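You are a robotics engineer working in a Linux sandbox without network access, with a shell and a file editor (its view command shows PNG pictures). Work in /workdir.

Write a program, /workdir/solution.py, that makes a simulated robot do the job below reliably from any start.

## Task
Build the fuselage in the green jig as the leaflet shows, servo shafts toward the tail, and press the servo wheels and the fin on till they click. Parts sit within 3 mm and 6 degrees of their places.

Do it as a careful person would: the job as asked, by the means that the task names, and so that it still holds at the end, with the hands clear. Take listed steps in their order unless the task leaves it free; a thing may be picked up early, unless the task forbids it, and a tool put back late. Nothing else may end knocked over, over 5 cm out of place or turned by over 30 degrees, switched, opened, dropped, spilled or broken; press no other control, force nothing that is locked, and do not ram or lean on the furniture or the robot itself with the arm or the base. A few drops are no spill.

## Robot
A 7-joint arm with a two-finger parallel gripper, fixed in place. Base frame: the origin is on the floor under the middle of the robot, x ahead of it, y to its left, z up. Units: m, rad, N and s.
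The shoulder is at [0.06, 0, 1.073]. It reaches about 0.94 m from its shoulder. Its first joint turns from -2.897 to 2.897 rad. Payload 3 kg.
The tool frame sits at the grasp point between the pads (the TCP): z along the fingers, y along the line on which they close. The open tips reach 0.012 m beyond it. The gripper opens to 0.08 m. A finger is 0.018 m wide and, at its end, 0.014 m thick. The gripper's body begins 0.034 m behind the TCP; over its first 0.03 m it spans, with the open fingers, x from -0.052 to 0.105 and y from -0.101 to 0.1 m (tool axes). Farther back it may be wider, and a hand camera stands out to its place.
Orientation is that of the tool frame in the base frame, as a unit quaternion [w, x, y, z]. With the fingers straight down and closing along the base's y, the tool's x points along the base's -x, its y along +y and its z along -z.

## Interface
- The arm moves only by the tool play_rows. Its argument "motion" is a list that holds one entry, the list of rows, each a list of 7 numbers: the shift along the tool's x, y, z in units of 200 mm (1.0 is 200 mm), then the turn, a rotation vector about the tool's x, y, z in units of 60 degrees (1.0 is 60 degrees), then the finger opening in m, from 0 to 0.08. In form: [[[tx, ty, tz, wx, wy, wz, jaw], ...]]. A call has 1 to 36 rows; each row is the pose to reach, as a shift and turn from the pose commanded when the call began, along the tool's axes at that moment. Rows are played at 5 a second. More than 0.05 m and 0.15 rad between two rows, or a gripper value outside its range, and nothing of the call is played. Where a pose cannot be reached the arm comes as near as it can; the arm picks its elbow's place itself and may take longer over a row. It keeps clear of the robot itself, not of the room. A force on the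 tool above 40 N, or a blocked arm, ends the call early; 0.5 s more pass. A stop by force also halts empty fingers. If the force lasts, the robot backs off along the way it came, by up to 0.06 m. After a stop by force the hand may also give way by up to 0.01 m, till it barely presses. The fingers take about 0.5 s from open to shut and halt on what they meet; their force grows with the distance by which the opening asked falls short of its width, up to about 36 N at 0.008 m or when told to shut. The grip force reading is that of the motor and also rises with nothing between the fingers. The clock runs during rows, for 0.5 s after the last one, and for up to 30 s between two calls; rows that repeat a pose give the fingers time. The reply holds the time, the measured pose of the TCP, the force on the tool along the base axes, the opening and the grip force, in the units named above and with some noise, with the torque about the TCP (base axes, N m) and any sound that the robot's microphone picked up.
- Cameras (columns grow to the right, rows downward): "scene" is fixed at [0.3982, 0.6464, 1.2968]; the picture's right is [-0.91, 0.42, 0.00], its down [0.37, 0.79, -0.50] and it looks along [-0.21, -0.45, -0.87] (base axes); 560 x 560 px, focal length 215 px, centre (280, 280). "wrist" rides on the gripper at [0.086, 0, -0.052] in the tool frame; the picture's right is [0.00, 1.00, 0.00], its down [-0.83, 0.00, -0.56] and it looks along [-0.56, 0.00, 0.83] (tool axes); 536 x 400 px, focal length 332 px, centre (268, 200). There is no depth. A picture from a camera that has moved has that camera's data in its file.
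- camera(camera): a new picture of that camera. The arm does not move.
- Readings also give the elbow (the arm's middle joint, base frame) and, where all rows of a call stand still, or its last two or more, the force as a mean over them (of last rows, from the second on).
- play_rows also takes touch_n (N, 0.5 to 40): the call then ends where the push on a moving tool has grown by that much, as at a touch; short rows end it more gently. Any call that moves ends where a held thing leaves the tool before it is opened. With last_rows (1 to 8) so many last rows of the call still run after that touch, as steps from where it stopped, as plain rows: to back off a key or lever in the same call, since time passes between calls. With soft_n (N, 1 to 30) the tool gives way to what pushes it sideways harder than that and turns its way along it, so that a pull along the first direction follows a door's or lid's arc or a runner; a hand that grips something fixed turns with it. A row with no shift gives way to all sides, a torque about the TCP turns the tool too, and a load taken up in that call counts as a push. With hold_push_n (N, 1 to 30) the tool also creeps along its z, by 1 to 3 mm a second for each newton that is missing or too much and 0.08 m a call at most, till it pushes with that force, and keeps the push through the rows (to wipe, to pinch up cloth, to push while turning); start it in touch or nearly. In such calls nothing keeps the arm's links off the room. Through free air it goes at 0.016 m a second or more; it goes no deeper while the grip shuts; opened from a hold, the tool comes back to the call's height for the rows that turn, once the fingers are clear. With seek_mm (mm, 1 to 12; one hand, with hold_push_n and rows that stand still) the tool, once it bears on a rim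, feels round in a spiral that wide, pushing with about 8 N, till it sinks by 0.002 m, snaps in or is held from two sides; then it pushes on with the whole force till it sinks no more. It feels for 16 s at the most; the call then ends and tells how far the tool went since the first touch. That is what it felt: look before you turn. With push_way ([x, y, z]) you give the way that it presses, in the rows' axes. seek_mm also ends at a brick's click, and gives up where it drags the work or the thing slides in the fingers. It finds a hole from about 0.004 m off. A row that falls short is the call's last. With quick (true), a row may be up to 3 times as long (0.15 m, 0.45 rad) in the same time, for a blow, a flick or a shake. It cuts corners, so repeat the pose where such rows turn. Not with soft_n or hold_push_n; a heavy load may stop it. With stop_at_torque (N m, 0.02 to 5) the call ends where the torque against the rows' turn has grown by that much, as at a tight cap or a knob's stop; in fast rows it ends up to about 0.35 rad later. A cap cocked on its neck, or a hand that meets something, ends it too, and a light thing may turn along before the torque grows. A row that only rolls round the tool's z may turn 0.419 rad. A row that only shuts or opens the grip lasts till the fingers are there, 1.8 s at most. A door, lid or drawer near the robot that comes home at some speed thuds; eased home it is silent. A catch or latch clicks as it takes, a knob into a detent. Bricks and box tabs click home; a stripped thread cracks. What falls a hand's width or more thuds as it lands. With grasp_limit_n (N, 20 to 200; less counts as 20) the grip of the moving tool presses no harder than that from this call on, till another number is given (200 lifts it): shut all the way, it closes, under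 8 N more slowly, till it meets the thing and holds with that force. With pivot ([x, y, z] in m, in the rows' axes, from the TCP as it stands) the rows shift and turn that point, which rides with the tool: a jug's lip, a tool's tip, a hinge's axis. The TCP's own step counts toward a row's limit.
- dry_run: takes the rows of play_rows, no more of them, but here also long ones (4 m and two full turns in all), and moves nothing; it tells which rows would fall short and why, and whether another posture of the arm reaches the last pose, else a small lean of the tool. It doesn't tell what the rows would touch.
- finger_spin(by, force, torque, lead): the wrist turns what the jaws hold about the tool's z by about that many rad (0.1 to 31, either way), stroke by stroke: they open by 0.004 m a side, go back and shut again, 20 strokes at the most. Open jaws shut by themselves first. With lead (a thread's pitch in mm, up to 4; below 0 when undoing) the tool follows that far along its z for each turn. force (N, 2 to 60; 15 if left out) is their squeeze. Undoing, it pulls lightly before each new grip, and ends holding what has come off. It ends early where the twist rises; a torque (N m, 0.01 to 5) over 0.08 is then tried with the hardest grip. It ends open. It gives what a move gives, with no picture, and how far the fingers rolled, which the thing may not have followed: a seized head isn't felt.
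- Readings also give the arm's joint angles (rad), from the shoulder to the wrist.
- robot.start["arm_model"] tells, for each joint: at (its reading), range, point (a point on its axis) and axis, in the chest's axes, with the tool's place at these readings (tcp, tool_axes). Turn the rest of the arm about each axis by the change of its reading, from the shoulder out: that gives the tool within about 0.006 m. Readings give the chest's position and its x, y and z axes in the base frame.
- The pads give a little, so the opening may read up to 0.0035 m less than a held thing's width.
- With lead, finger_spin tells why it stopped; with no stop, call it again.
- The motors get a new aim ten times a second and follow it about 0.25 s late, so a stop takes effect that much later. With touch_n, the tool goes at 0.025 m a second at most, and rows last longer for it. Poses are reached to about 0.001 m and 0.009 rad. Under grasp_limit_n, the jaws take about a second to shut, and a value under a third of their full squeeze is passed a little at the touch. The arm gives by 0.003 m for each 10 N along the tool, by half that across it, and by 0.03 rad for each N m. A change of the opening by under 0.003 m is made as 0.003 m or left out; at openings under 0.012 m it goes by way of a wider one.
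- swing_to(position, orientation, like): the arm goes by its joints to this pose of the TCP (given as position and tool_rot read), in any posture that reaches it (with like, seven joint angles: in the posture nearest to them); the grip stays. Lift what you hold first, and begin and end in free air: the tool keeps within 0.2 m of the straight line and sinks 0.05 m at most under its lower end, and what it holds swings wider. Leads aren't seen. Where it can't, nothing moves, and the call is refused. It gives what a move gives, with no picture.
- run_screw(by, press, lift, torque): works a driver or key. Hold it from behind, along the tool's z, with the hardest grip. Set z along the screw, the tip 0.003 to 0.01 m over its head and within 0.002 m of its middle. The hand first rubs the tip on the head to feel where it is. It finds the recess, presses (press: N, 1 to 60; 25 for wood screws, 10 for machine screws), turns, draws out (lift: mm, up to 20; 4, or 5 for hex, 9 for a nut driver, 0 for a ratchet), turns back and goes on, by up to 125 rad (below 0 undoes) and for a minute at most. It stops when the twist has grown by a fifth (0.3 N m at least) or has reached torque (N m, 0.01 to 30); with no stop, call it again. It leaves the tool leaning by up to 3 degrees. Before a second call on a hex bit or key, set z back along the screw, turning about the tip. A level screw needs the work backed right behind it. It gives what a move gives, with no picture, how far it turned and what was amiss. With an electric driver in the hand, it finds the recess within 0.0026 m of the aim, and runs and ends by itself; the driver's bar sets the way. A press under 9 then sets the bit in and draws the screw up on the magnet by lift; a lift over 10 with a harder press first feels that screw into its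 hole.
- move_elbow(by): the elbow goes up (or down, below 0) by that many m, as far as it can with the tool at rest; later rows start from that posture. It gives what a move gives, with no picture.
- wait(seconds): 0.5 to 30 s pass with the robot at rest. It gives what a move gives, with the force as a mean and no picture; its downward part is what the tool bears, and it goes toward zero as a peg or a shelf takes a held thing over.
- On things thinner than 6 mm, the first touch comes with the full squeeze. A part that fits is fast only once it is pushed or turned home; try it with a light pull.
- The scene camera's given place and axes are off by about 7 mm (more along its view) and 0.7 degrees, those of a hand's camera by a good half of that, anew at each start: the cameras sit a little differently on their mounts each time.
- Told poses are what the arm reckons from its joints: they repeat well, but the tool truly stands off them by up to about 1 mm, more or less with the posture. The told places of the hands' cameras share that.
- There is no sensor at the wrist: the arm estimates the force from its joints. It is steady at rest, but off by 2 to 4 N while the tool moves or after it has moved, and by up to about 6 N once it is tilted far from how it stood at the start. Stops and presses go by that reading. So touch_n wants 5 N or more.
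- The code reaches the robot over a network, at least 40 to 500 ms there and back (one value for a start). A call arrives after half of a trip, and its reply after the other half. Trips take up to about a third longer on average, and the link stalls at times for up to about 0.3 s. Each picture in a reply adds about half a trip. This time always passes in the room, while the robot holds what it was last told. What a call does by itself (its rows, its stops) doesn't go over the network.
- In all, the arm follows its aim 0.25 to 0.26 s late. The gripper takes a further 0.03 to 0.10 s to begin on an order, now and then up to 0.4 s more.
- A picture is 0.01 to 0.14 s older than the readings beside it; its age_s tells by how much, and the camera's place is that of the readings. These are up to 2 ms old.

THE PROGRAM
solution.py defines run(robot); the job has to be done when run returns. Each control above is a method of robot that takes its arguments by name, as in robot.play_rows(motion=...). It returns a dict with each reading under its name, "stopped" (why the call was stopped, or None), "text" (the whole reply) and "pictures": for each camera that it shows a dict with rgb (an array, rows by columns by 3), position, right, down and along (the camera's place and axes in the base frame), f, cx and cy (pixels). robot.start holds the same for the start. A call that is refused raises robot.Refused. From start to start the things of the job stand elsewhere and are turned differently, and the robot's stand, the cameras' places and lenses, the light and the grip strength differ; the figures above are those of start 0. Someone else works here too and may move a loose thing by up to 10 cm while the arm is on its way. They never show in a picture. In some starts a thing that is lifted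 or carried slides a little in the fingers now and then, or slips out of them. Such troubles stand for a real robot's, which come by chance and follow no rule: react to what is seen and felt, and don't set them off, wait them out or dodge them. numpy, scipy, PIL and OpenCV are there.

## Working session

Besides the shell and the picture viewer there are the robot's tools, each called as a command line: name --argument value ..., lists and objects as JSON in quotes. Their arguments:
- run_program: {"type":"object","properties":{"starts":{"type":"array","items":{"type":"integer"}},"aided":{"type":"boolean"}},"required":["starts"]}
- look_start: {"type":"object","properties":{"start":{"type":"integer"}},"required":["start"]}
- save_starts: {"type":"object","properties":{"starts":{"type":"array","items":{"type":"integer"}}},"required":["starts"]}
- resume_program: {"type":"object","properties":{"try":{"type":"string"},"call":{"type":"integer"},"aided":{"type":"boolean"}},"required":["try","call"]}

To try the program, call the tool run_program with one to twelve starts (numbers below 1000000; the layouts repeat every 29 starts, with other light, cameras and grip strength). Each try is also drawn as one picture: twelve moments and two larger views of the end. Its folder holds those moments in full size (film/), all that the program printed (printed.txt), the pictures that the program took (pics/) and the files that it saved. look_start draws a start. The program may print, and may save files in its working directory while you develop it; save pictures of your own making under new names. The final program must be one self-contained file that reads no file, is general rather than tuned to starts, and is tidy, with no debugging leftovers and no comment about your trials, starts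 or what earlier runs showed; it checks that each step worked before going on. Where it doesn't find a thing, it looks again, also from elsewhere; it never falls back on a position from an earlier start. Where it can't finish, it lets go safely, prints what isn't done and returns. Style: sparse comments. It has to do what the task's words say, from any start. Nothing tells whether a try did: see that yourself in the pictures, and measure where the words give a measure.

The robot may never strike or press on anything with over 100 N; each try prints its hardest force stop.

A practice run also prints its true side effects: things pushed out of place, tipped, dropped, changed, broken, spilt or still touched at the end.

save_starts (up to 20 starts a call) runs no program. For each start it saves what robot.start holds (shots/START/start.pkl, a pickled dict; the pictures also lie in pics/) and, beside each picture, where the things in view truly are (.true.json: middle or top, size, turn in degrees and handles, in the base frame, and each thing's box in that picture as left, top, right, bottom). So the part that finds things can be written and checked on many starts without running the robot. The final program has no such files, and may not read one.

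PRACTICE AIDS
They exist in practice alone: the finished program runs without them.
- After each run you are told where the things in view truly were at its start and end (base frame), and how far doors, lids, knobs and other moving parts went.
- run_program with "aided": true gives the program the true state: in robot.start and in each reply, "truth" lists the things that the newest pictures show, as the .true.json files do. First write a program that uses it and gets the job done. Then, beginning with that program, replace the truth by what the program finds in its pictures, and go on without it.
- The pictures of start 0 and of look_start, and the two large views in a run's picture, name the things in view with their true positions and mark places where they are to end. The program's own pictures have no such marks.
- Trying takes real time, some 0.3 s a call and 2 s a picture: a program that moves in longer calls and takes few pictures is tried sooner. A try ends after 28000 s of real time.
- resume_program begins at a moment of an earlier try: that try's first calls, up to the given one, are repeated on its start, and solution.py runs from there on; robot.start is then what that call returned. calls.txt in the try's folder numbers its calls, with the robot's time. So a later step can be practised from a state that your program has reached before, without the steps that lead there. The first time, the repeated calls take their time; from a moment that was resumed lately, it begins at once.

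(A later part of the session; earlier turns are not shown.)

```bash
cd /workdir; sed -n 172,600p src/i_build.py
```

```text
class Handler(Bench):
    """Takes hold of parts, and puts them in or down."""

    def feel_down(self, goal, beyond, way=-EZ):
        """The slow end of a move that may end on something. Tells whether it did."""
        return not self.glide(shift(*beyond * way) @ goal, 7 if beyond else 10, 2)

    def grasp(self, part, hold, views):
        self.arm.set_jaw(hold.opening)
        grasp, width = part.pose @ hold.twin @ hold.grip.tool, hold.grip.width
        self.failures.append(grasp)
        self.travel(shift(*30 * upward(grasp)) @ grasp)
        view, others = self.look(), self.bodies(part)
        now = Sighting(part.shape, part.pose, self.clues([view], part), others, stiffness(0.7, 1))
        log('pre-grasp', now.edges, now.colours, difference(part.pose, now.pose))  # dev
        if now.quality < 0.35 and not np.allclose(part.doubted, grasp[:3, 3], atol=6):
            note('moved', self, [view], part)  # dev
            part.doubted = self.failures.pop()[:3, 3]
            raise Trouble(f'the {part.name} has moved')
        part.pose = Fit(part.shape, part.pose, [*views, view], others, part.prior + stiffness(2, 2), (4, 2.5)).pose
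        note('pre-grasp', self, [view], part)  # dev
        grasp = part.pose @ hold.twin @ hold.grip.tool
        up = upward(grasp)
        room = self.room(part)
        low = max(room.gap([grasp], finger_points(jaw), 0)[0] for jaw in (width, hold.opening)) < 2
        if not self.glide(shift(*18 * up) @ grasp):
            raise Trouble(f'the hand met something by the {part.name}')
        touched = self.feel_down(grasp, 5 * low, -up)
        high = up @ (self.tool - grasp)[:3, 3]
        log('down', low, touched, self.tool[2, 3], self.arm.force, difference(self.tool, grasp))  # dev
        if high > 2.5:
            raise Trouble(f'the fingers met something by the {part.name}')
        if touched or low:
            self.glide(shift(*max(0.9, -high - 1.2) * up) @ self.tool, 20)
        least, most = (0.7, width + 6) if hold.rough else (max(width - 4, 0.7), width + 1.5)
        for again in range(1 if hold.rough or part.flat() else 3):
            if again:
                # Jaws that stop early may have caught a ledge, such as a servo's flange.
                self.arm.set_jaw(hold.opening)
                self.glide(shift(*1.1 * up) @ self.tool, 20)
            x, _, z, _, pitch, _ = difference(self.tool, grasp)
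            self.arm.set_jaw(0)
            self.arm.rest()
            log('gripped', self.arm.width, width, self.arm.force, difference(self.tool, grasp))  # dev
            if self.arm.width < most:
                break
        fouled = hold.rough and room.gap([self.tool], finger_points(self.arm.width - 1), 0)[0] < -2
        if fouled or not least < self.arm.width < most:
            self.arm.set_jaw(hold.opening)
            raise Trouble(f'the grip on the {part.name} failed')
        self.failures.pop()
        self.held, self.least_width = part, 0.5 if hold.rough else max(self.arm.width - 3, 0.5)
        self.hold = self.grasped = pose((x, 0, z), rotation(pitch * EY)) @ inv(hold.grip.tool)
        self.taken = Plan(hold, self.tool @ self.hold, hold.opening, 0, part.pose)

    def sight(self, bases=(), play=0.5):
        """Measures the held part in the hand, and those that it is to rest on. Tells whether it slid."""
        part, view = self.held, self.look()
        tool = self.tool
        part.pose, slid = in_hand(part, tool, self.grasped, self.clues([view]), self.bodies())
        log('in hand', slid, adjoint(self.hold) @ difference(tool @ self.grasped, part.pose))  # dev
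        self.hold = inv(tool) @ part.pose
        if slid:
            self.grasped = self.hold
        for base in bases:
            others = self.bodies(base) + [(part.shape, part.pose)]
            fit = Fit(base.shape, base.pose, [view], others, stiffness((0.5, play, 0.2), (0.6 * play, 0.3, 0.3)), (8 * play, 2.5))
            base.pose = fit.pose
            log('base', base.name, fit.score, difference(base.goal, base.pose))  # dev
        note('sight', self, [view], part)  # dev
        return slid

    def seat(self, plan):
        part = self.held
        fitting = Fitting(self, part.way(plan.hold.grip))
        insert = fitting.press if part.clicks else fitting.thread if part.axis == 1 else fitting.lower
        self.failures.append(fitting.short_of(0))
        self.travel(shift(z=13) @ fitting.short_of(part.travel + 9))
        for _ in range(3):
            fitting.line_up()
            if insert():
                self.failures.pop()
                self.centre()
                return self.release(plan.opening)
            fitting.withdraw(part.travel + 12)
        raise Trouble(f'the {part.name} does not go in')

    def centre(self):
        """Takes up the play that the held part, and all that it sits in, has in the jig."""
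        for _ in range(2):
            middle = self.held.shape.middle
            off = (apply(self.held.goal, middle) - apply(self.tool @ self.hold, middle)) * (1, 1, 0)
            log('centre', off)  # dev
            if np.linalg.norm(off) < 1 or not self.glide(shift(*off) @ self.tool, 8, 1):
                return

    def release(self, opening):
        self.held.pose, self.held = self.tool @ self.hold, None
        self.arm.set_jaw(opening)
        if self.tool[2, 2] > -0.9:
            self.glide(self.tool @ shift(z=-BACK_OUT))
        self.rise(30)

    def set_down(self, plan):
        part = self.held
        self.failures.append(plan.target @ inv(self.hold))
        self.travel(shift(z=25) @ plan.target @ inv(self.hold))
        self.failures.pop()
        self.sight()
        self.glide(shift(z=15) @ plan.target @ inv(self.hold))
        self.feel_down(plan.target @ inv(self.hold), 5)
        log('set down', difference(plan.target, self.tool @ self.hold))  # dev
        self.release(plan.opening)
        part.pose = plan.rest

    def let_go(self):
        """Frees the hand after a step that went wrong. What it holds is parked, or put back where it was."""
        for attempt in range(3):
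            try:
                if self.held:
                    self.set_down(attempt < 2 and Planner(self, self.held).parking([self.taken.hold]) or self.taken)
                if attempt:
                    self.glide(shift(*20 * turn(EZ, 180 * attempt)[:3, 1] - 2 * EZ) @ self.tool, 7, 3)
                return self.rise(30 * (self.tool[2, 3] < 110))
            except Exception as trouble:
                log('TROUBLE again', trouble)  # dev
                print('Setback:', trouble)
        if self.held:
            self.arm.follow([self.told(shift(z=-self.tool[2, 3]) @ self.tool)], 3, touch_n=7)
            self.held.pose, self.held = self.tool @ self.hold, None
            self.arm.set_jaw(self.arm.width + 14)
            self.arm.follow([self.told(shift(z=40) @ self.tool)], touch_n=20)

    def upright_tool(self, position, yaws):
        """The easiest pose with the fingers down at a place."""
        tools = np.array([shift(*position) @ turn(EZ, yaw) @ DOWN for yaw in yaws])
        return tools[(self.effort(tools) + 9 * (self.room().gap(tools, PALM.cloud, 4) < 2)).argmin()]

    def thumb(self, part):
        """Presses a part that has not clicked yet with the shut fingertips."""
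        cloud = part.cloud()
        top = cloud[cloud[:, 2] > cloud[:, 2].max() - 1].mean(0)
        tool = self.upright_tool(top + TIP * EZ, range(0, 360, 45))
        self.arm.set_jaw(0)
        self.travel(shift(z=8) @ tool)
        self.feel_down(tool, 4)
        snaps = self.arm.snaps
        for force in (15, 20, 25, 30, 30):
            if self.arm.snaps == snaps:
                self.arm.play([self.told(shift(z=self.tool[2, 3] - tool[2, 3]) @ tool)] * 5, hold_push_n=force)
        self.arm.follow([self.told(shift(z=40) @ self.tool)], 8)
        part.clicked = self.arm.snaps > snaps

    def square(self):
        """Shuts the jaws to the fuselage's width at both ends, which stands its sides up and centres it."""
        for x, z in SQUARING:
            tool = self.upright_tool((x, 0, z), (0, 180))
            self.arm.set_jaw(80)
            self.travel(shift(z=35) @ tool)
            self.look()
            for y in (0, 2.5, -2.5):
                self.glide(shift(0, y, 20) @ tool)
                if self.glide(shift(y=y) @ tool, 7, 2):
                    for left, jaw in enumerate((76, 72.5, 69, 65.5), -3):
                        self.arm.set_jaw(jaw)
                        if y:
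                            self.glide(shift(y=-y * left / 3) @ tool, 10, 1)
                    log('squared', x, y, self.arm.width, self.arm.force)  # dev
                    break
            self.arm.set_jaw(80)
            self.rise(35)
        for part in self.parts:
            if part.placed and part.name in BODY:
                x, _, z = apply(part.pose, part.shape.middle) - apply(part.goal, part.shape.middle)
                part.pose = shift(x, 0, z) @ part.goal

    def even_dowels(self):
        """Pushes the dowels to the middle from either side, each with the edge of one finger."""
        self.square()
        self.arm.set_jaw(42)
        for sign in (-1, 1):
            tool = self.upright_tool((135, sign * 59.4, 76), (90, -90))
            self.travel(shift(0, sign * 22, 30) @ tool)
            self.look()
            if self.glide(shift(y=sign * 22) @ tool, 7):
                self.glide(tool, 7, 2)
                log('evened', difference(tool, self.tool), self.arm.force)  # dev
            self.glide(shift(y=sign * 6) @ self.tool, 20)
            self.rise(35)
        for part in self.parts:
            if part.axis == 1 and part.seated():
                part.pose = part.goal


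class Builder(Handler):
    """Takes the parts one by one and puts them in their places."""

    def remeasure(self, part, views):
        """Finds a part near its place, trying the ways in which it has play. Tells whether it is seen."""
        clues, others = best_views(self.clues(views, part), part.shape, part.pose), self.bodies(part)
        guesses = [part.pose] + [shift(y=y) @ part.goal for y in (-2.5, 0, 2.5)]
        prior = stiffness(1.5, 0.3 if part.placed and part.labelled else 2)
        if part.name == 'side':
            guesses += [T @ turn(EX, -4 * np.sign(part.goal[1, 3])) for T in guesses[1:]]
        if part.axis == 1:
            guesses, prior = [shift(0, y, -0.5) @ part.goal for y in range(-15, 16, 3)], stiffness((0.5, 1.5, 0.2), 0.5)
        seen = max((Sighting(part.shape, T, clues, others, prior) for T in guesses), key=lambda s: s.quality)
        if seen.found or not (part.placed and part.labelled):
            part.pose = part.tidy(seen.pose)
        log('check', part.name, seen.edges, seen.colours, difference(part.goal, part.pose))  # dev
        return seen.found

    def check(self, part):
        """Tells whether the part is seen in its place."""
        views = [self.look()]
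        self.aim_camera(part.marks(part.goal), 160 + 0.35 * part.size, 0, 0 if part.axis == 1 else 40, part)
        views.append(self.look())
        found = self.remeasure(part, views)
        note('check', self, views, part)  # dev
        return found and part.within(2.2, 4.5)

    def nudge(self, part, views):
        """Shifts a part that sits a little off, without lifting it."""
        hold = min(Planner(self, part).holds(part.grips), key=lambda h: h.cost, default=None)
        if hold is None:
            raise Trouble(f'the {part.name} cannot be gripped')
        self.grasp(part, hold, views)
        self.centre()
        self.release(hold.opening)

    def carry(self, part, plan, views):
        """Takes the part to the plan's target, which is its place or one on the way there."""
        home = np.allclose(plan.target, part.goal)
        wedged = Planner(self, part).wedged()
        log('plan' if home else 'aside', part.name, plan.target, plan.hold.grip.tool, plan.hold.grip.width, plan.hold.opening, plan.opening, plan.hold.rough, plan.hold.way, plan.hold.cost, plan.cost)  # dev
        self.grasp(part, plan.hold, views)
        if part.threaded():
            self.unthread()
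        elif plan.hold.way is not None:
            self.draw_out(plan.hold.way, wedged)
        self.rise(25, tugs=4)
        if home:
            self.seat(plan)
            if part.axis == 1:
                self.even_dowels()
            part.placed = self.check(part) and part.clicked == part.clicks
        else:
            self.set_down(plan)

    def unthread(self):
        """Draws the held dowel out of its hole, along its own axis."""
        outward = np.sign(self.tool[1, 3])
        axis = self.held.pose[:3, 1] * outward * np.sign(self.held.pose[1, 1])
        inner = (outward * self.held.cloud()[:, 1]).min()
        self.glide(shift(*axis * (52 - inner) / abs(axis[1])) @ self.tool, 20, 2)

    def draw_out(self, way, wedged):
        """Draws the held part sideways; a wedged one with a steady pull, for as long as it follows."""
        start, direction, gone = self.tool, unit(way), [0.0]
        if self.glide(shift(*way) @ start, 12, 2):
            return
        if not wedged:
            self.release(self.taken.opening)
            raise Trouble('there is no way out for the part')
        while gone[-1] < np.linalg.norm(way) + 2 and (len(gone) < 6 or gone[-1] > gone[-5] + 0.3):
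            rows = [self.told(shift(*gone[-1] * direction - 2 * EZ) @ start)] * 36
            self.arm.play(rows, hold_push_n=30, push_way=list(map(float, direction @ start[:3, :3])))
            self.mind_grip()
            gone.append(direction @ (self.tool - start)[:3, 3])
            log('loose', gone[-1], self.arm.force, self.arm.width, difference(start, self.tool))  # dev

    def drag(self, part, plan):
        self.arm.set_jaw(0)
        self.failures.append(plan.tool)
        self.travel(shift(z=15) @ plan.tool)
        self.feel_down(plan.tool, 6)
        log('drag', part.name, plan.tool, plan.target, plan.cost, difference(plan.tool, self.tool), self.arm.force)  # dev
        if self.tool[2, 3] > plan.tool[2, 3] + 2:
            raise Trouble(f'the fingers met something by the {part.name}')
        start = self.tool
        press = dict(hold_push_n=8, push_way=list(map(float, -EZ @ start[:3, :3])))
        self.arm.play([self.arm.aim] * 5, **press)
        self.arm.follow([self.told(plan.target @ inv(part.pose) @ self.tool)], 4, **press)
        log('dragged', (self.tool - start)[:3, 3], self.arm.force)  # dev
        part.pose = shift(*(self.tool - start)[:2, 3]) @ part.pose
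        self.rise(30)

    def move_aside(self, part):
        views = self.inspect(part)
        plan = Planner(self, part).staging()
        return self.carry(part, plan, views) if plan else self.make_room(part, views)

    def make_room(self, part, views):
        """Where none of a part's own grips fits: pinches it anyhow, or moves a loose thing that is in the way."""
        planner, tree = Planner(self, part), cKDTree(part.cloud()[:, :2])
        pinch = planner.parking(planner.pinches())
        distances = {other: tree.query(other.cloud()[::9, :2])[0].min() for other in self.known(part) if not other.placed}
        for other in sorted(distances, key=distances.get)[:0 if pinch and pinch.hold.cost < 5 else 4]:
            planner = Planner(self, part, other)
            if distances[other] < 110 and (planner.direct() or planner.staging() or not pinch and planner.pinches(2)):
                if Planner(self, other).staging():
                    return self.move_aside(other)
        if not pinch:
            raise Trouble(f'the {part.name} cannot be gripped')
        self.carry(part, pinch, views)

    def in_the_way(self, part):
        """The loose parts that lie on this one, or where an earlier part has to go."""
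        below, blockers = Room([part.cloud()]), []
        for other in self.known(part):
            points = other.cloud()[::3]
            under = below.height(points, 1)
            covers = (under > 0).sum() > 3 and np.median((points[:, 2] - under)[under > 0]) > 0
            sites = [p.cloud(p.goal) for p in self.parts[:self.parts.index(other)] if not p.placed]
            high = [(site, points[points[:, 2] > site[:, 2].min() - 4]) for site in sites]
            if not other.placed and (covers or any(
                    (cKDTree(site[:, :2]).query(mine[:, :2])[0] < 6).any() for site, mine in high)):
                blockers.append(other)
        return blockers

    def shut_in(self, part):
        """The loose parts that the hand gets at now, but not once this one is in its place."""
        site, later = cKDTree(part.cloud(part.goal)[:, :2]), self.parts.index(part) + 1
        near = [p for p in self.known(part) if not p.placed and site.query(p.cloud()[::9, :2])[0].min() < 90]
        planners = [Planner(self, p, built=later) for p in near]
        return [p.part for p in planners if (p.covered() or not p.all_holds()) and Planner(self, p.part).staging()]

    def advance(self, part):
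        """One step toward having the part in its place."""
        for other in self.parts:
            if other.dropped and other is not part:
                self.inspect(other)
        blockers = part.pose is not None and self.in_the_way(part) or self.shut_in(part)
        if blockers:
            return self.move_aside(max(blockers, key=lambda p: p.cloud()[:, 2].min()))
        views = self.inspect(part)
        if part.seated():
            if part.clicks and not part.clicked:
                self.thumb(part)
            elif part.axis == 1:
                self.even_dowels()
                part.placed = self.check(part)
            elif part.within(2.2, 5):
                part.placed = True
            else:
                self.nudge(part, views)
            return
        planner = Planner(self, part)
        plan = planner.direct()
        misfit = part.error()[0] < 25 and part.name in NEEDS_SQUARE
        if plan is None or plan.cost > 7 or misfit:
            detour = min(filter(None, (planner.staging(), planner.dragging())), key=lambda way: way.cost, default=None)
            plan = detour if detour and (plan is None or misfit or detour.cost < plan.cost - 1) else plan
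        if plan is None:
            return self.make_room(part, views)
        if isinstance(plan, Drag):
            return self.drag(part, plan)
        if part.name in NEEDS_SQUARE and np.allclose(plan.target, part.goal) and not misfit:
            self.square()
        self.carry(part, plan, views)

    def attempt(self, step, *arguments):
        """Runs a step, and frees the hand if it goes wrong. Tells whether it worked."""
        try:
            step(*arguments)
            return True
        except Exception as trouble:
            log('TROUBLE', trouble, '' if isinstance(trouble, Trouble) else traceback.format_exc())  # dev
            print('Setback:', trouble)
            self.setbacks += 1
            self.let_go()
            return False

    def place(self, part):
        self.setbacks = 0
        for _ in range(22):
            if part.placed or self.setbacks > 9:
                break
            checkpoint(self, part)  # dev
            self.attempt(self.advance, part)
        return part.placed

    def review(self):
        """Looks over the whole fuselage and returns the parts that are out of place."""
        views = self.views(REVIEW)
        for part in self.parts:
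            self.remeasure(part, views)
        note('review', self, views, part)  # dev
        for part in self.parts:
            if not part.within(2.2, 4.5):
                self.attempt(self.check, part)
        return [part for part in self.parts if not part.within(2.2, 4.5)]

    def build(self):
        """Builds the fuselage, and returns the parts that are not in their places."""
        if not all(self.place(part) for part in self.parts):
            return [part for part in self.parts if not part.placed]
        checkpoint(self, self.parts[-1])  # dev
        for _ in range(3):
            astray = self.review()
            log('astray', [p.name for p in astray])  # dev
            if not astray:
                return []
            if any(part.name in BODY for part in astray):
                self.attempt(self.square)
            for part in astray:
                if part.name in ('dowel', 'hatch', 'fin', 'tailplane'):
                    part.placed = False
                    self.place(part)
        return [part for part in self.review() if not part.within(3, 6)]


def run(robot):
    builder = restore(robot) or Builder(robot)  # dev
    if dev_build(builder): return  # dev
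    try:
        builder.take_stock(builder.find_jig())
        missing = builder.build()
    except Exception as trouble:
        print('Stopped:', trouble)
        missing = [part for part in builder.parts if not part.placed]
        builder.let_go()
    builder.attempt(builder.rise, 200 - builder.tool[2, 3])
    print('Not done: ' + ', '.join(part.name for part in missing) if missing else 'The fuselage is built.')
```

```bash
cd /workdir; sed -n 1,260p src/h_plan.py; cat runs/045_start297/printed.txt; cat src/z_dev.py
```

```text
# ---------------------------------------------------------------- planning a move

Hold = collections.namedtuple('Hold', 'grip twin cost opening rough way', defaults=[None])
Plan = collections.namedtuple('Plan', 'hold target opening cost rest')
Drag = collections.namedtuple('Drag', 'tool target cost')
REGRIP = 2.0
BACK_OUT = 10
SCATTER = np.array([shift(5, 0), shift(-3, 4), shift(-3, -4)])
# play of each finger, room around it, price
PLAYS = ((7, 4, 0), (11, 2, 0.2), (7, 1, 0.4), (4.5, 1, 0.6), (3, 1, 1.2), (21, 2, 0.5))


def upward(tool):
    """The direction nearest to straight up that runs along the pads."""
    return unit(EZ - tool[2, 1] * tool[:3, 1])


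def grounded(part, attitude):
    """The part in this attitude, on the table at the origin."""
    return shift(*-apply(attitude, part.shape.middle)[:2], -part.cloud(attitude)[:, 2].min()) @ attitude


def slants(part, face):
    """The attitudes from which the part, once let go, falls onto a face; each with its price."""
    def height(T):
        return apply(grounded(part, T), part.shape.centre)[2]

    ways = [face]
    for axis in (EX, EY, -EX, -EY):
        brink = 3 + 3 * np.argmax(np.r_[np.diff([height(turn(axis, angle) @ face) for angle in range(3, 85, 3)]), 0] <= 0)
        ways += [turn(axis, angle) @ face for angle in (8, 15, 25, 35, 50, 60, 68) if angle < brink - 2]
    return [(T, apart(face, T)[1] / 15 + max(height(T) - height(face), 0) / 6) for T in ways]


def tightness(room, part, poses, tools, widths, leaving=False):
    """For each of a part's poses and each tool on it: how tight it is there (inf: no room), and the opening.

    The poses differ in place and heading only. Fingers that leave back out of a window before they rise.
    """
    own, first, placed = Room([part.cloud(poses[0])]), poses[0] @ tools, poses[:, None] @ tools
    lean = np.arccos(np.clip(-first[:, 2, 2], -1, 1)) / DEG
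    fine = (lean < 62) & (np.abs(first[:, 2, 1]) < 0.7)
    fine[fine] = own.gap(first[fine], PALM.corners, 4) > 2
    fine[fine] = own.gap(first[fine], PALM.cloud, 4) > 2
    fine = np.tile(fine, (len(poses), 1))
    for points in (PALM.corners, PALM.cloud):
        fine[fine] = room.gap(placed[fine], points, 4) > 2
    costs, openings = np.full(fine.shape, np.inf), np.zeros(fine.shape)
    below, backed_out = np.zeros(fine.shape), shift(z=-BACK_OUT * (leaving and part.name == 'side'))
    for width in set(widths[fine.any(0)]):
        rest = fine & (widths == width)
        below[rest] = room.gap(placed[rest], finger_points(width), 0)
        rest &= below > 0.1
        for play, margin, price in PLAYS[:-1] if leaving else PLAYS:
            opening = np.clip(width + 2 * play, 12, 80)
            free = rest.any(0)
            free[free] = own.gap(first[free] @ backed_out, finger_points(opening - 3), 0) > 0
            fits = rest & free
            fits[fits] = room.gap(placed[fits], finger_points(opening), margin) > 0.1
            fits[fits] = room.gap(placed[fits], finger_points(width + play), 0) > 0.1
            costs[fits], openings[fits] = price, opening
            rest &= ~fits
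    return costs + (lean / 35) ** 2 + 0.4 * (below < 2), openings


def on_bare_table(part, T, grips, leaving=False):
    tools, widths = np.array([g.tool for g in grips]), np.array([g.width for g in grips])
    return tightness(Room([np.zeros((1, 3))]), part, T[None], tools, widths, leaving)[0][0]


@functools.cache
def taking(part):
    """Per face and grip: the cost of taking the part off that face."""
    return [np.min([on_bare_table(part, grounded(part, face @ twin), part.grips) for twin in part.twins], 0)
            + [g.cost for g in part.grips] for face in part.faces]


@functools.cache
def laying(part, grips):
    """The ways to lay the part down: the pose let go, the face that it ends on, the price, and the cost per grip."""
    ways = [(shift(z=height) @ grounded(part, T), k, price + height / 3) for k, face in enumerate(part.faces)
            for T, price in slants(part, face) for height in ((0, 4, 9) if part.size < 25 and price < 1 else (0,))]
    return [(T, k, price, price + on_bare_table(part, T, grips, True)) for T, k, price in ways]


def bites(part, tools):
    """Centres tools on what lies between their fingers. Returns them, the widths, and how unsure each bite is."""
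    picks = slice(0, None, 1 + len(part.shape.points) // 900)
    local = inv(part.pose) @ tools
    x, y, z = np.einsum('nji,npj->inp', local[:, :3, :3], part.shape.points[picks] - local[:, None, :3, 3])
    depth, column = np.minimum(9 - np.abs(x), TIP - z) * (z > -9), (np.abs(x) < 9) & (z < TIP) & (z > -35)
    ends, spans, doubt = [], [], 0
    for side in (-1, 1):
        ends.append(np.where(column, side * y, -99).max(1))
        touch = (depth > 0) & (side * y > ends[-1][:, None] - 0.8)
        square = np.maximum(*(side * local[:, :3, 1] @ n[picks].T for n in (part.shape.n1, part.shape.n2)))
        doubt += (np.arccos((square * touch).max(1).clip(0, 1)) / (25 * DEG)) ** 2 + 1 / ((depth * touch).max(1) + 0.01)
        spans.append([np.where(touch, way, -99).max(1) for way in (x, z, -x, -z)])
    widths = np.ceil(sum(ends))
    askew = np.maximum(-(spans[0] + np.roll(spans[1], 2, 0)).min(0) - 1.5, 0) / np.maximum(widths, 1)
    return sideways(tools, (ends[1] - ends[0]) / 2), widths, doubt + (askew / 0.35) ** 2


def sideways(tools, distances):
    moved = tools.copy()
    moved[:, :3, 3] += tools[:, :3, 1] * distances[:, None]
    return moved


class Planner:
    """Finds grips for one part among all else that is on the bench."""

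    def __init__(self, bench, part, *ignored, built=0):
        self.bench, self.part = bench, part
        self.room = bench.room(part, *ignored, built=built)
        self.later = bench.room(part, *ignored, built=bench.parts.index(part))
        self.built = [(p.shape, p.pose if p.placed else p.goal) for k, p in enumerate(bench.parts) if p.placed or k < built]

    def roof(self):
        return Room([np.zeros((1, 3)), *(apply(T, shape.cloud) for shape, T in self.built)])

    def covered(self):
        """Whether the part lies under the fuselage."""
        core = self.part.core()
        astray = self.part.error()[0] > 25 and not self.part.threaded()
        return astray and (self.roof.height(core, 0) > core[:, 2] + 3).mean() > 0.03

    def wedged(self):
        return FIXTURES.contains(self.part.core()).mean() > (0.04 if self.bench.setbacks else 0.12)

    def ways_out(self):
        """If the part cannot be lifted where it lies: the shortest level shifts that free it."""
        if not (self.covered() or self.wedged()):
            return []
        core, ways = self.part.core(), []

        def sunk(points):
            return np.any([shape.contains(apply(inv(T), points)) for shape, T in [(FIXTURES, np.eye(4)), *self.built]], 0).mean()

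        for length, yaw in itertools.product(range(2, 90, 2), range(0, 360, 30)):
            way = length * turn(EZ, yaw)[:3, 0]
            if (yaw not in dict(ways) and (self.roof.height(core + way, 3) < core[:, 2]).all() and not sunk(core + way)
                    and all(sunk(core + share * way) < sunk(core) + 0.02 for share in (0.25, 0.5, 0.75))):
                ways.append((yaw, way))
        return [way for _, way in ways]

    def freeing(self, holds):
        """Those of the holds that get the part out to where it can be lifted, each with its way there."""
        if not self.ways_out:
            return holds
        found = []
        for hold in holds:
            tool = self.part.pose @ hold.twin @ hold.grip.tool
            hand = np.vstack([finger_points(hold.grip.width), PALM.cloud])
            ways = (way for way in self.ways_out
                    if self.room.gap([shift(*share * way) @ tool for share in (0.3, 0.6, 1)], hand, 0).min() > 0)
            found += [hold._replace(way=way, cost=hold.cost + np.linalg.norm(way) / 15) for way in itertools.islice(ways, 1)]
        return found

    def rate(self, poses, grips, twin=np.eye(4), room=None, leaving=False):
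        """For the part at each pose and each grip on it: how awkward it is (inf: impossible), and the opening."""
        bench, room, poses = self.bench, room or self.room, np.asarray(poses)
        tools = twin @ np.array([g.tool for g in grips])
        costs, openings = tightness(room, self.part, poses, tools, np.array([g.width for g in grips]), leaving)
        fine = np.isfinite(costs)
        if fine.any():
            hands = (poses[:, None] @ tools)[fine]
            marks = place_all(poses, self.part.marks(np.eye(4)))[np.nonzero(fine)[0]]
            costs[fine] += (bench.effort(hands) + room.hidden(marks, (hands @ bench.mount)[:, :3, 3] + 25 * EZ)
                            + np.where(off_walls(place_all(hands, PALM_HULL), 14), 0, np.inf))
        return costs, openings

    def holds(self, grips, axis=EZ, skew=0, twins=None):
        """The ways to take the part from where it lies.

        With a skew the pads meet it at that angle and turn it roughly square as they shut.
        """
        part = self.part
        spin, found = turn(axis @ part.pose[:3, :3], skew), []
        for twin in (twins or part.twins) if grips else ():
            pads = place_all(twin @ np.array([g.tool for g in grips]), 5 * EZ[None])[:, 0]
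            turned = np.tile(spin @ twin, (len(grips), 1, 1))
            turned[:, :3, 3] += pads - pads @ spin[:3, :3].T
            (costs,), (openings,) = self.rate([part.pose], grips, turned)
            if skew and axis[2]:
                costs[self.room.gap(part.pose @ turned, part.shape.cloud[::7], 0) < -1.5] = np.inf
            found += [Hold(grip, T, cost + grip.cost + (skew / 22) ** 2 + bool(skew), opening, bool(skew))
                      for grip, T, cost, opening in zip(grips, turned, costs, openings) if np.isfinite(cost)]
        return self.freeing(found)

    def chance_grips(self, count=500):
        """Grips found by dropping the fingers at random on two sides of the part, as far as there is room."""
        part, tips = self.part, FINGER_SKIN[FINGER_SKIN[:, 2] > -9]
        angles = RANDOM.uniform(-1, 1, (count, 3)) * (180, 50, 30) * (RANDOM.random((count, 3)) < (1, 0.7, 0.3))
        tools = np.tile(np.eye(4), (count, 1, 1))
        tools[:, :3, :3] = DOWN[:3, :3] @ Rotation.from_euler('ZYX', angles, degrees=True).as_matrix()
        on_pad = RANDOM.uniform((-9, 0, -2), (9, 0, TIP), (count, 3))
        tools[:, :3, 3] = RANDOM.choice(part.cloud(), count) - np.einsum('nij,nj->ni', tools[:, :3, :3], on_pad)
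        tools, widths, _ = bites(part, tools)
        gaps = [self.room.gap(sideways(tools @ flip, widths / 2 + play), tips, 1)
                for flip in (np.eye(4), HALF_TURN) for play in (0, 3)]
        tools[:, 2, 3] += np.maximum(0.7 - np.min(gaps, 0), 0)
        tools, widths, doubts = bites(part, tools)
        doubts += np.linalg.norm(tools[:, :3, 3] - apply(part.pose, part.shape.middle), axis=1) / 80
        return [Grip(inv(part.pose) @ tool, width, doubt) for tool, width, doubt in zip(tools, widths, doubts)
                if 2 < width < 75 and doubt < 10]

    def pinches(self, rounds=6):
        """Holds beyond the part's own grips. They only serve to get it to a better place."""
        holds = []
        for _ in range(rounds):
            grips = sorted((grip for _ in range(18) for grip in self.chance_grips()), key=lambda grip: grip.cost)
            holds += self.holds(grips[:700], twins=self.part.twins[:1])
            if sum(hold.cost < 5 for hold in holds) > 5:
                break
        return [hold._replace(rough=True) for hold in sorted(holds, key=lambda hold: hold.cost)[:60]]

    def all_holds(self):
        part = self.part
        holds = self.holds(part.grips)
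        if min((hold.cost for hold in holds), default=np.inf) < 3:
            return holds
        if part.size < 90 and part.axis is None and (part.shape.high - part.shape.low).min() > 5:
            holds += [hold for skew in (-40, -28, -15, 15, 28, 40) for hold in self.holds(part.grips, EZ, skew)]
        for k in (0, 1) if part.name in BOXY else ():
            slope = math.asin(np.clip(part.pose[2, k], -1, 1)) / DEG
            if 3 < abs(slope) < 25:
                across = [grip for grip in part.grips if abs(grip.tool[k, 1]) > 0.9]
                holds += self.holds(across, unit(np.cross(EZ, part.pose[:3, k])), slope)
        return holds

    def best(self, holds, targets, onward=0.0):
        """The cheapest plan with one of these holds and one of these targets."""
        if not len(holds) or not len(targets):
            return None
        costs, openings = self.rate(targets, [hold.grip for hold in holds], leaving=True)
        costs = costs + [hold.cost for hold in holds] + np.reshape(onward, (-1, 1))
        i, j = np.unravel_index(costs.argmin(), costs.shape)
        return Plan(holds[j], targets[i], openings[i, j], costs[i, j], targets[i]) if np.isfinite(costs[i, j]) else None

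    def final_costs(self, room=None):
        """Per grip: the cost of putting the part in its place with it."""
        part = self.part
        costs = self.rate([part.goal], part.grips, room=room, leaving=True)[0][0]
        costs[[part.way(grip) is None for grip in part.grips]] = np.inf
        fine = np.flatnonzero(np.isfinite(costs))
        if part.axis == 1 and len(fine):
            grips = [part.grips[k] for k in fine]
            lined_up = [shift(*13 * EZ - (part.travel + 9) * part.way(grip)) @ part.goal @ grip.tool for grip in grips]
            costs[fine[np.isinf(self.bench.effort(np.array(lined_up)))]] = np.inf
        return costs

    def direct(self):
        grips = [g for g, cost in zip(self.part.grips, self.final_costs()) if np.isfinite(cost)]
        return self.best(self.holds(grips), [self.part.goal])

Setback: the grip on the servo plate failed
Setback: the servo plate slipped out of the fingers
Setback: the servo plate slipped out of the fingers
Setback: the servo plate slipped out of the fingers
Setback: the servo plate slipped out of the fingers
Setback: the servo plate slipped out of the fingers
Setback: the servo plate slipped out of the fingers
Setback: the servo plate slipped out of the fingers
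Setback: the servo plate slipped out of the fingers
Setback: the servo plate slipped out of the fingers
Not done: boom, servo plate, servo, servo, servo wheel, servo wheel, dowel, dowel, hatch, tailplane, fin
import os, pickle, time, glob, traceback
_ST = {'robot': None, 'pics': 0, 't0': time.time(), 'on': False}
import warnings; warnings.simplefilter('ignore')
def _fmt(a):
    if isinstance(a, np.ndarray) and a.shape == (4, 4):
        return '(%.1f %.1f %.1f|%.1f %.1f %.1f)' % (*a[:3, 3], *Rotation.from_matrix(a[:3, :3]).as_euler('ZYX', degrees=True))
    if isinstance(a, np.ndarray) and a.shape == (6,):
        return '[%.1f %.1f %.1f|%.1f %.1f %.1f]' % (*a[:3], *a[3:] / DEG)
    if isinstance(a, np.ndarray): return str(a.round(1).tolist())
    if isinstance(a, (float, np.floating)): return '%.2f' % a
    if isinstance(a, tuple): return '(' + ' '.join(map(_fmt, a)) + ')'
    return str(a).replace('\n', ' / ')
def log(*a):
    if _ST['on']:
        with open('log.txt', 'a') as f: f.write('%d %s\n' % (_ST['robot'].calls, ' '.join(map(_fmt, a))))
def note(label, bench, views, part, at=None):
    if not _ST['on']: return
    rec = dict(label=label, call=_ST['robot'].calls, part=bench.parts.index(part), leaflet=bench.leaflet, mount=bench.mount, jig=bench.jig,
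               poses=[p.pose if p is not part or at is None else at for p in bench.parts], hold=bench.hold if bench.held else None, grasped=getattr(bench, 'grasped', None), tool=bench.tool,
               views=[(cv2.imencode('.png', v.rgb)[1], v.f, v.centre, v.camera, [T for s, T in v.hand]) for v in views])
    with open('notes.pkl', 'ab') as f: pickle.dump(rec, f)
class _Spy:
    def __init__(s, robot): s.r, s.calls, s.start, s.Refused, s.clock, s.truth = robot, 0, robot.start, robot.Refused, 0, None
    def __getattr__(s, name):
        def call(**k):
            s.calls += 1
            r = getattr(s.r, name)(**k); s.clock = r.get('clock', s.clock)
            if r.get('truth') is not None:
                s.truth = r['truth']
                with open('truth.pkl', 'ab') as f: pickle.dump((s.calls, r['truth']), f)
            why = (r.get('stopped') or '').split(':', 1)[-1].split(';')[0].strip()
            why = 'TOUCH' if 'as much as was asked' in why else why[:70]
            if why or r.get('heard'): log('!!', name, why, r.get('heard') or '')
            return r
        return call
def checkpoint(b, part):
    b.arm.rest()
    r = _ST['robot']
    log('=====', b.parts.index(part), part.name, 'clock', r.clock, 'cpu', time.process_time(), 'real', time.time() - _ST['t0'])
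    st = dict(calls=r.calls, clock=r.clock, pos=b.arm.pose, kin=dict(b.arm.kinematics.__dict__), jaw=b.arm.jaw,
              bench={k: getattr(b, k) for k in ('mount', 'jig', 'drift', 'leaflet')}, parts=[(p.pose, p.placed) for p in b.parts], clicked=[p.clicked for p in b.parts])
    pickle.dump(st, open('state%04d.pkl' % r.calls, 'wb'))
    _ST['n'] = _ST.get('n', 0) + 1
    if not os.path.exists('/workdir/DROP') and _ST['n'] > 42 or time.time() - _ST['t0'] > 6000: log('GIVE UP'); raise _Stop
    if os.path.exists('/workdir/STOP') and eval(open('/workdir/STOP').read(), dict(i=b.parts.index(part), c=r.calls)): raise _Stop
_RNG = np.random.default_rng(os.getpid())
def dev_drop(b, path):
    if not os.path.exists('/workdir/DROP') or not _ST['on']: return path
    i = b.parts.index(b.held); n = _ST.setdefault('drops', {}).get(i, 0)
    if _RNG.random() >= eval(open('/workdir/DROP').read(), dict(i=i, n=n)): return path
    _ST['drops'][i] = n + 1
    k = int(_RNG.random() * (len(path) - 1)) + 1
    high = np.flatnonzero(path[:, 2, 3] > b.told(b.taken.target @ inv(b.hold))[2, 3] + _RNG.uniform(40, 70))
    if len(high) and _RNG.random() < 0.6: k = high[0] + 1
    b.arm.follow(path[:k], touch_n=15); b.mind_grip()
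    log('DROP', b.held.name, b.tool @ b.hold, 'from', b.held.cloud(b.tool @ b.hold)[:, 2].min())
    b.arm.set_jaw(b.arm.width + 5); b.arm.rest(); b.arm.set_jaw(0); b.mind_grip()
    return path[k:]
class _Stop(BaseException): pass
def restore(robot):
    spy = _ST['robot'] = _Spy(robot); _ST['on'] = True
    if robot.start.get('clock', 0) < 1: return Builder(spy)
    for f in sorted(glob.glob('/workdir/runs/*/state*.pkl'))[::-1]:
        st = pickle.load(open(f, 'rb'))
        if abs(st['clock'] - robot.start['clock']) < 1.0 and np.abs(st['pos'][:3, 3] - np.array(robot.start['position']) * 1000).max() < 0.35: break
    else: raise RuntimeError('no state')
    b = Builder.__new__(Builder); b.arm = Arm.__new__(Arm); b.arm.robot = spy; spy.calls = st['calls']
    b.arm.kinematics = Kinematics.__new__(Kinematics); b.arm.kinematics.__dict__.update(st['kin']); b.arm.snaps = 0; b.arm.read(robot.start); b.arm.jaw = st['jaw']; b.arm.aim = b.arm.pose
    b.__dict__.update(st['bench']); b.parts = kit(); b.held = b.hold = b.taken = None; b.failures, b.setbacks = [], 0
    for p, (T, placed) in zip(b.parts, st['parts']): p.pose, p.placed = T, placed
    for p, c in zip(b.parts, st.get('clicked', [p.placed for p in b.parts])): p.clicked = c
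    return b
def dev_build(b):
    if b.leaflet is None: b.take_stock(b.find_jig())
    if os.path.exists('/workdir/DROP'):
        try:
            for part in b.parts:
                b.setbacks = 0
                if any(not p.placed for p in b.parts if p.name in part.rests_on) and part.name != 'side': continue
                for _ in range(9):
                    if part.placed or b.setbacks > 3: break
                    checkpoint(b, part); b.attempt(b.advance, part)
                if not part.placed: log('FAILED', part.name)
        except _Stop: pass
        log('RESULT', [p.name for p in b.parts if not p.placed]); return True
    try: m = b.build(); log('RESULT', [p.name for p in m]); print('RESULT', [p.name for p in m])
    except _Stop: pass
    return True
```

```bash
cd /workdir; wc -l runs/045_start297/calls.txt; grep -n "push_way" runs/045_start297/calls.txt | cut -c1-260 | head -30; head -3 runs/045_start297/calls.txt | cut -c1-300; ls -d runs/*start7 runs/*start36 runs/*start65 runs/*start94 runs/*start123 runs/*start152 runs/*start181 runs/*start210 runs/*start239 runs/*start268 2>/dev/null
```

```text
730 runs/045_start297/calls.txt
1 4.7 s play_rows
2 7.6 s play_rows
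3 9.3 s swing_to
runs/010_start36
runs/016_start7
runs/020_start65
runs/021_start65
runs/022_start65
runs/030_start65
runs/031_start123
runs/033_start152
runs/035_start181
runs/037_start210
runs/039_start239
runs/042_start268
```

```bash
cd /workdir; cat src/e_arm.py | sed -n 60,220p; grep -n "def mind_grip" -A22 src/g_bench.py; grep -n "def glide" -A22 src/g_bench.py; grep -n "def rise" -A26 src/g_bench.py
```

```text
            twist = Rotation.from_matrix(goals[:, :3, :3] @ T[:, :3, :3].transpose(0, 2, 1)).as_rotvec()
            error = np.c_[(goals[:, :3, 3] - T[:, :3, 3]) / 1000, twist]
            inverse = J.transpose(0, 2, 1) @ np.linalg.inv(J @ J.transpose(0, 2, 1) + 3e-4 * np.eye(6))
            ease = -q * np.array([0, 0, 0.5, 0, 0.15, 0, 0]) * (step < 18)
            change = ease + (inverse @ (error[..., None] - J @ ease[..., None]))[..., 0]
            q += change / np.maximum(1, np.abs(change).max(1, keepdims=True) / 0.5)
            q[:, 3] = np.maximum(q[:, 3], 0.55)
        room = np.minimum(q - self.limits[0], self.limits[1] - q).min(1)
        strain = (4 * np.maximum(0.3 - room, 0) + 2 * np.maximum(1.0 - q[:, 3], 0) + 5 * np.maximum(q[:, 3] - 2.8, 0)
                  + 2 * np.maximum(0.3 - q[:, 5], 0) + np.maximum(np.abs(q[:, 4]) - 0.7, 0))
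        reached = (np.abs(error[:, :3]).max(1) < 0.001) & (np.abs(twist).max(1) < 0.004) & (room > 0.05)
        return q, np.where(reached & (np.abs(q[:, 2]) < 0.7) & (np.abs(q[:, 4]) < 1.5), strain, np.inf)


class Arm:
    """The robot's controls, in mm and with poses in the base frame."""

    def __init__(self, robot):
        self.robot = robot
        self.kinematics = Kinematics(robot.start)
        self.snaps = 0
        self.read(robot.start)
        self.aim, self.jaw = self.pose, min(self.width, 80.0)

    def read(self, reply):
        w, x, y, z = reply['tool_rot']
        self.pose = pose(np.array(reply['position']) * 1000, Rotation.from_quat([x, y, z, w]).as_matrix())
        self.joints = np.array(reply['joint angles'])
        self.force = np.array(reply['wrist_force'])  # dev
        self.width = reply['width'] * 1000
        self.stopped = reply['stopped']
        self.snaps += any(word in str(reply.get('heard')) for word in ('snap', 'click'))

    def rows(self, poses):
        steps = [difference(self.aim, T) for T in poses]
        for before, step in zip(steps, steps[1:]):
            if np.linalg.norm(step[3:] - before[3:]) > math.pi:
                step[3:] -= 2 * math.pi * unit(step[3:])
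        return [[*map(float, s[:3] / 200), *map(float, s[3:] / (60 * DEG)), self.jaw / 1000] for s in steps]

    def play(self, poses, **options):
        self.read(self.robot.play_rows(motion=[self.rows(poses)], **options))
        self.follow_aim(self.pose if 'hold_push_n' in options else poses[-1])

    def follow_aim(self, aim):
        """Rows count from the commanded pose, about which the arm comes to rest with some play."""
        lost = self.stopped or (np.array(apart(aim, self.pose)) > (1.4, 0.6)).any()
        self.aim = self.pose if lost else nudged(aim, 0.15 * difference(aim, self.pose))

    def reaches(self, poses):
        picks = np.unique(np.linspace(0, len(poses) - 1, 30).round().astype(int))
        try:
            return 'would fall short' not in self.robot.dry_run(motion=[self.rows([poses[i] for i in picks])])['text']
        except self.robot.Refused:
            return False

    def follow(self, path, pace=40, **options):
        """Moves through the poses, with up to pace mm a row. Tells whether nothing stopped it."""
        path = list(path)
        while path:
            rows, here = [], self.aim
            while path and len(rows) < 34 and apart(self.aim, here)[1] < 140:
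                step = difference(here, path[0])
                n = math.ceil(max(np.linalg.norm(step[:3]) / pace, np.linalg.norm(step[3:]) / min(0.13, pace / 200), 1e-6))
                here = nudged(here, step / n)
                rows.append(here)
                if n == 1:
                    path.pop(0)
            self.play(rows + rows[-1:] * (not options), **options)
            if self.stopped:
                return False
        return True

    def set_jaw(self, mm, **options):
        self.jaw = float(np.clip(mm, 0, 80))
        self.play([self.aim] * 3, **options)

    def rest(self, seconds=0.5):
        self.read(self.robot.wait(seconds=seconds))

    def swing(self, goal, joints):
        x, y, z, w = map(float, Rotation.from_matrix(goal[:3, :3]).as_quat())
        self.read(self.robot.swing_to(position=list(map(float, goal[:3, 3] / 1000)), orientation=[w, x, y, z],
                                      like=list(map(float, joints))))
        self.follow_aim(goal)

    def picture(self, camera='wrist'):
        return self.robot.camera(camera=camera)['pictures'][camera]


def camera_pose(picture):
    axes = np.array([picture['right'], picture['down'], picture['along']]).T
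    return pose(np.array(picture['position']) * 1000, Rotation.from_matrix(axes).as_matrix())


# ---------------------------------------------------------------- the hand

DOWN = pose(axes=np.diag([1.0, -1.0, -1.0]))
TIP = 12.0
CRUISE = 75
LIMB_RADIUS = 70


def finger(sign):
    pad = rect(0, 14, -9, 10.5)
    shank = [(9, -9), (14, -9), (26, -25), (26, -37), (13, -37), (13, -20)]
    return Shape([Prism('hand', 'x', -9.5, 9.5, np.multiply(pad, (sign, 1))),
                  Prism('hand', 'x', -10.5, 10.5, np.multiply(shank, (sign, 1)))], 8)


FINGERS = {sign: finger(sign) for sign in (-1, 1)}
PALM = Shape([box('hand', -24, 24, -102, 102, -70, -35), box('hand', -33, 33, -103, 103, -105, -70),
              box('hand', -52.5, -24, -19, 19, -75, -44.5),
              Prism('hand', 'y', -17, 17, [(24, -57), (78, -57), (96, -47.5), (110, -67), (110, -100), (24, -100)]),
              post('hand', 0, 0, 55, -140, -105, 10), post('hand', 0, 0, 95, -260, -140, 12)], 9)
FINGER_SKIN = Shape([box('hand', -9, 9, 0, 14, -9, TIP), box('hand', -10, 10, 6, 20, -17, -9),
                     box('hand', -10.5, 10.5, 10, 26, -35, -17)], 3).cloud
PALM_HULL = np.vstack([PALM.corners, PALM.cloud[::25]])


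def finger_points(jaw):
    one = FINGER_SKIN + (0, jaw / 2, 0)
    return np.vstack([one, one * (1, -1, 1)])


def off_walls(points, margin):
    """Per set of points: whether it keeps this far from the two walls and from the workbench beside the table."""
    x, y, z = np.moveaxis(points, -1, 0)
    by_bench = (x > WORKBENCH_EDGE - margin) & (z < WORKBENCH_TOP + margin)
    return ((x > TABLE.low[0] + margin) & (y < TABLE.high[1] - margin) & ~by_bench).all(-1)


class Room:
    """Heights of things on the table, for keeping the hand clear of them."""

    def __init__(self, clouds):
        points = np.vstack(clouds)
        self.corner = np.floor(points[:, :2].min(0)) - 40
        self.cells = (points[:, :2].max(0) + 40 - self.corner).astype(int)
        heights = np.zeros(self.cells, np.float32)
        np.maximum.at(heights, self.index(points), points[:, 2].astype(np.float32))
        self.widened = {0: heights}

    def index(self, points):
        cell = np.clip((points[..., :2] - self.corner + 0.5).astype(int), 0, self.cells - 1)
        return cell[..., 0], cell[..., 1]

    def height(self, points, margin):
        if margin not in self.widened:
            self.widened[margin] = cv2.dilate(self.widened[0], np.ones((2 * margin + 1,) * 2, np.uint8))
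        return self.widened[margin][self.index(points)]

    def gap(self, poses, points, margin, floor=0):
        """Per pose: how far the points stay above all that is within the margin of them."""
        gaps = [np.zeros(0)]
        for k in range(0, len(poses), 500):
            placed = place_all(poses[k:k + 500], points)
            gaps.append((placed[..., 2] - np.maximum(self.height(placed, margin), floor)).min(1))
        return np.concatenate(gaps)

    def clear(self, poses, points):
101:    def mind_grip(self):
102-        if self.held and (self.arm.width < self.least_width or 'left the tool' in str(self.arm.stopped)):
103-            part, self.held = self.held, None
104-            self.arm.set_jaw(self.taken.hold.grip.width + 4)
105-            part.pose, part.dropped = self.tool @ self.hold, True
106-            part.pose[2, 3] -= max(self.room(part).gap([part.pose], part.shape.cloud, 0)[0], 0)
107-            raise Trouble(f'the {part.name} slipped out of the fingers')
108-
109-    def rise(self, height, tugs=1):
110-        goal = shift(z=height) @ self.tool
111-        if height > 0 and not any(self.glide(goal, 20) for _ in range(tugs)):
112-            raise Trouble('the hand is caught')
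113-
114-    def travel(self, goal):
115-        """Goes to a pose through free air, by way of the table's middle if there is no nearer way."""
116-        if self.held and self.skim(goal) or self.cross(goal):
117-            return
118-        for T in (self.tool, goal):
119-            self.cross(pose((235, -20, 260), T[:3, :3]))
120-            if self.cross(goal):
121-                return
122-        raise Trouble('no free way for the arm')
123-
95:    def glide(self, goal, touch=10, pace=40):
96-        """A straight move that ends at a touch. Tells whether it got there."""
97-        done = self.arm.follow([self.told(goal)], pace, touch_n=touch)
98-        self.mind_grip()
99-        return done
100-
101-    def mind_grip(self):
102-        if self.held and (self.arm.width < self.least_width or 'left the tool' in str(self.arm.stopped)):
103-            part, self.held = self.held, None
104-            self.arm.set_jaw(self.taken.hold.grip.width + 4)
105-            part.pose, part.dropped = self.tool @ self.hold, True
106-            part.pose[2, 3] -= max(self.room(part).gap([part.pose], part.shape.cloud, 0)[0], 0)
107-            raise Trouble(f'the {part.name} slipped out of the fingers')
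108-
109-    def rise(self, height, tugs=1):
110-        goal = shift(z=height) @ self.tool
111-        if height > 0 and not any(self.glide(goal, 20) for _ in range(tugs)):
112-            raise Trouble('the hand is caught')
113-
114-    def travel(self, goal):
115-        """Goes to a pose through free air, by way of the table's middle if there is no nearer way."""
116-        if self.held and self.skim(goal) or self.cross(goal):
117-            return
109:    def rise(self, height, tugs=1):
110-        goal = shift(z=height) @ self.tool
111-        if height > 0 and not any(self.glide(goal, 20) for _ in range(tugs)):
112-            raise Trouble('the hand is caught')
113-
114-    def travel(self, goal):
115-        """Goes to a pose through free air, by way of the table's middle if there is no nearer way."""
116-        if self.held and self.skim(goal) or self.cross(goal):
117-            return
118-        for T in (self.tool, goal):
119-            self.cross(pose((235, -20, 260), T[:3, :3]))
120-            if self.cross(goal):
121-                return
122-        raise Trouble('no free way for the arm')
123-
124-    def skim(self, goal):
125-        """Carries the held part low, so that it has not far to fall. Tells whether there was such a way."""
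126-        room, load = self.room(), self.held.cloud(self.hold)[::5]
127-        points, change = self.outline(), self.solve(goal[None])[0][0] - self.arm.joints
128-        ways = []
129-        for path in paths(self.tool, goal, change[0] - change[6]):
130-            steps = np.linalg.norm(np.diff(place_all(path, load[::40]), axis=0), axis=2).max(1)
131-            spans = np.abs(np.subtract.outer(*[np.r_[0, steps.cumsum()]] * 2))
132-            need = np.maximum(22 - room.gap(path, load, 12), 14 - room.gap(path, PALM.cloud[::2], 15))
133-            need = np.maximum(need, 14 - room.gap(path, finger_points(self.arm.width)[::6], 12))
134-            ends = path[[0, -1], 2, 3]
135-            path[:, 2, 3] = (path[:, 2, 3] + need - np.maximum(spans - 8, 0)).max(1)
```

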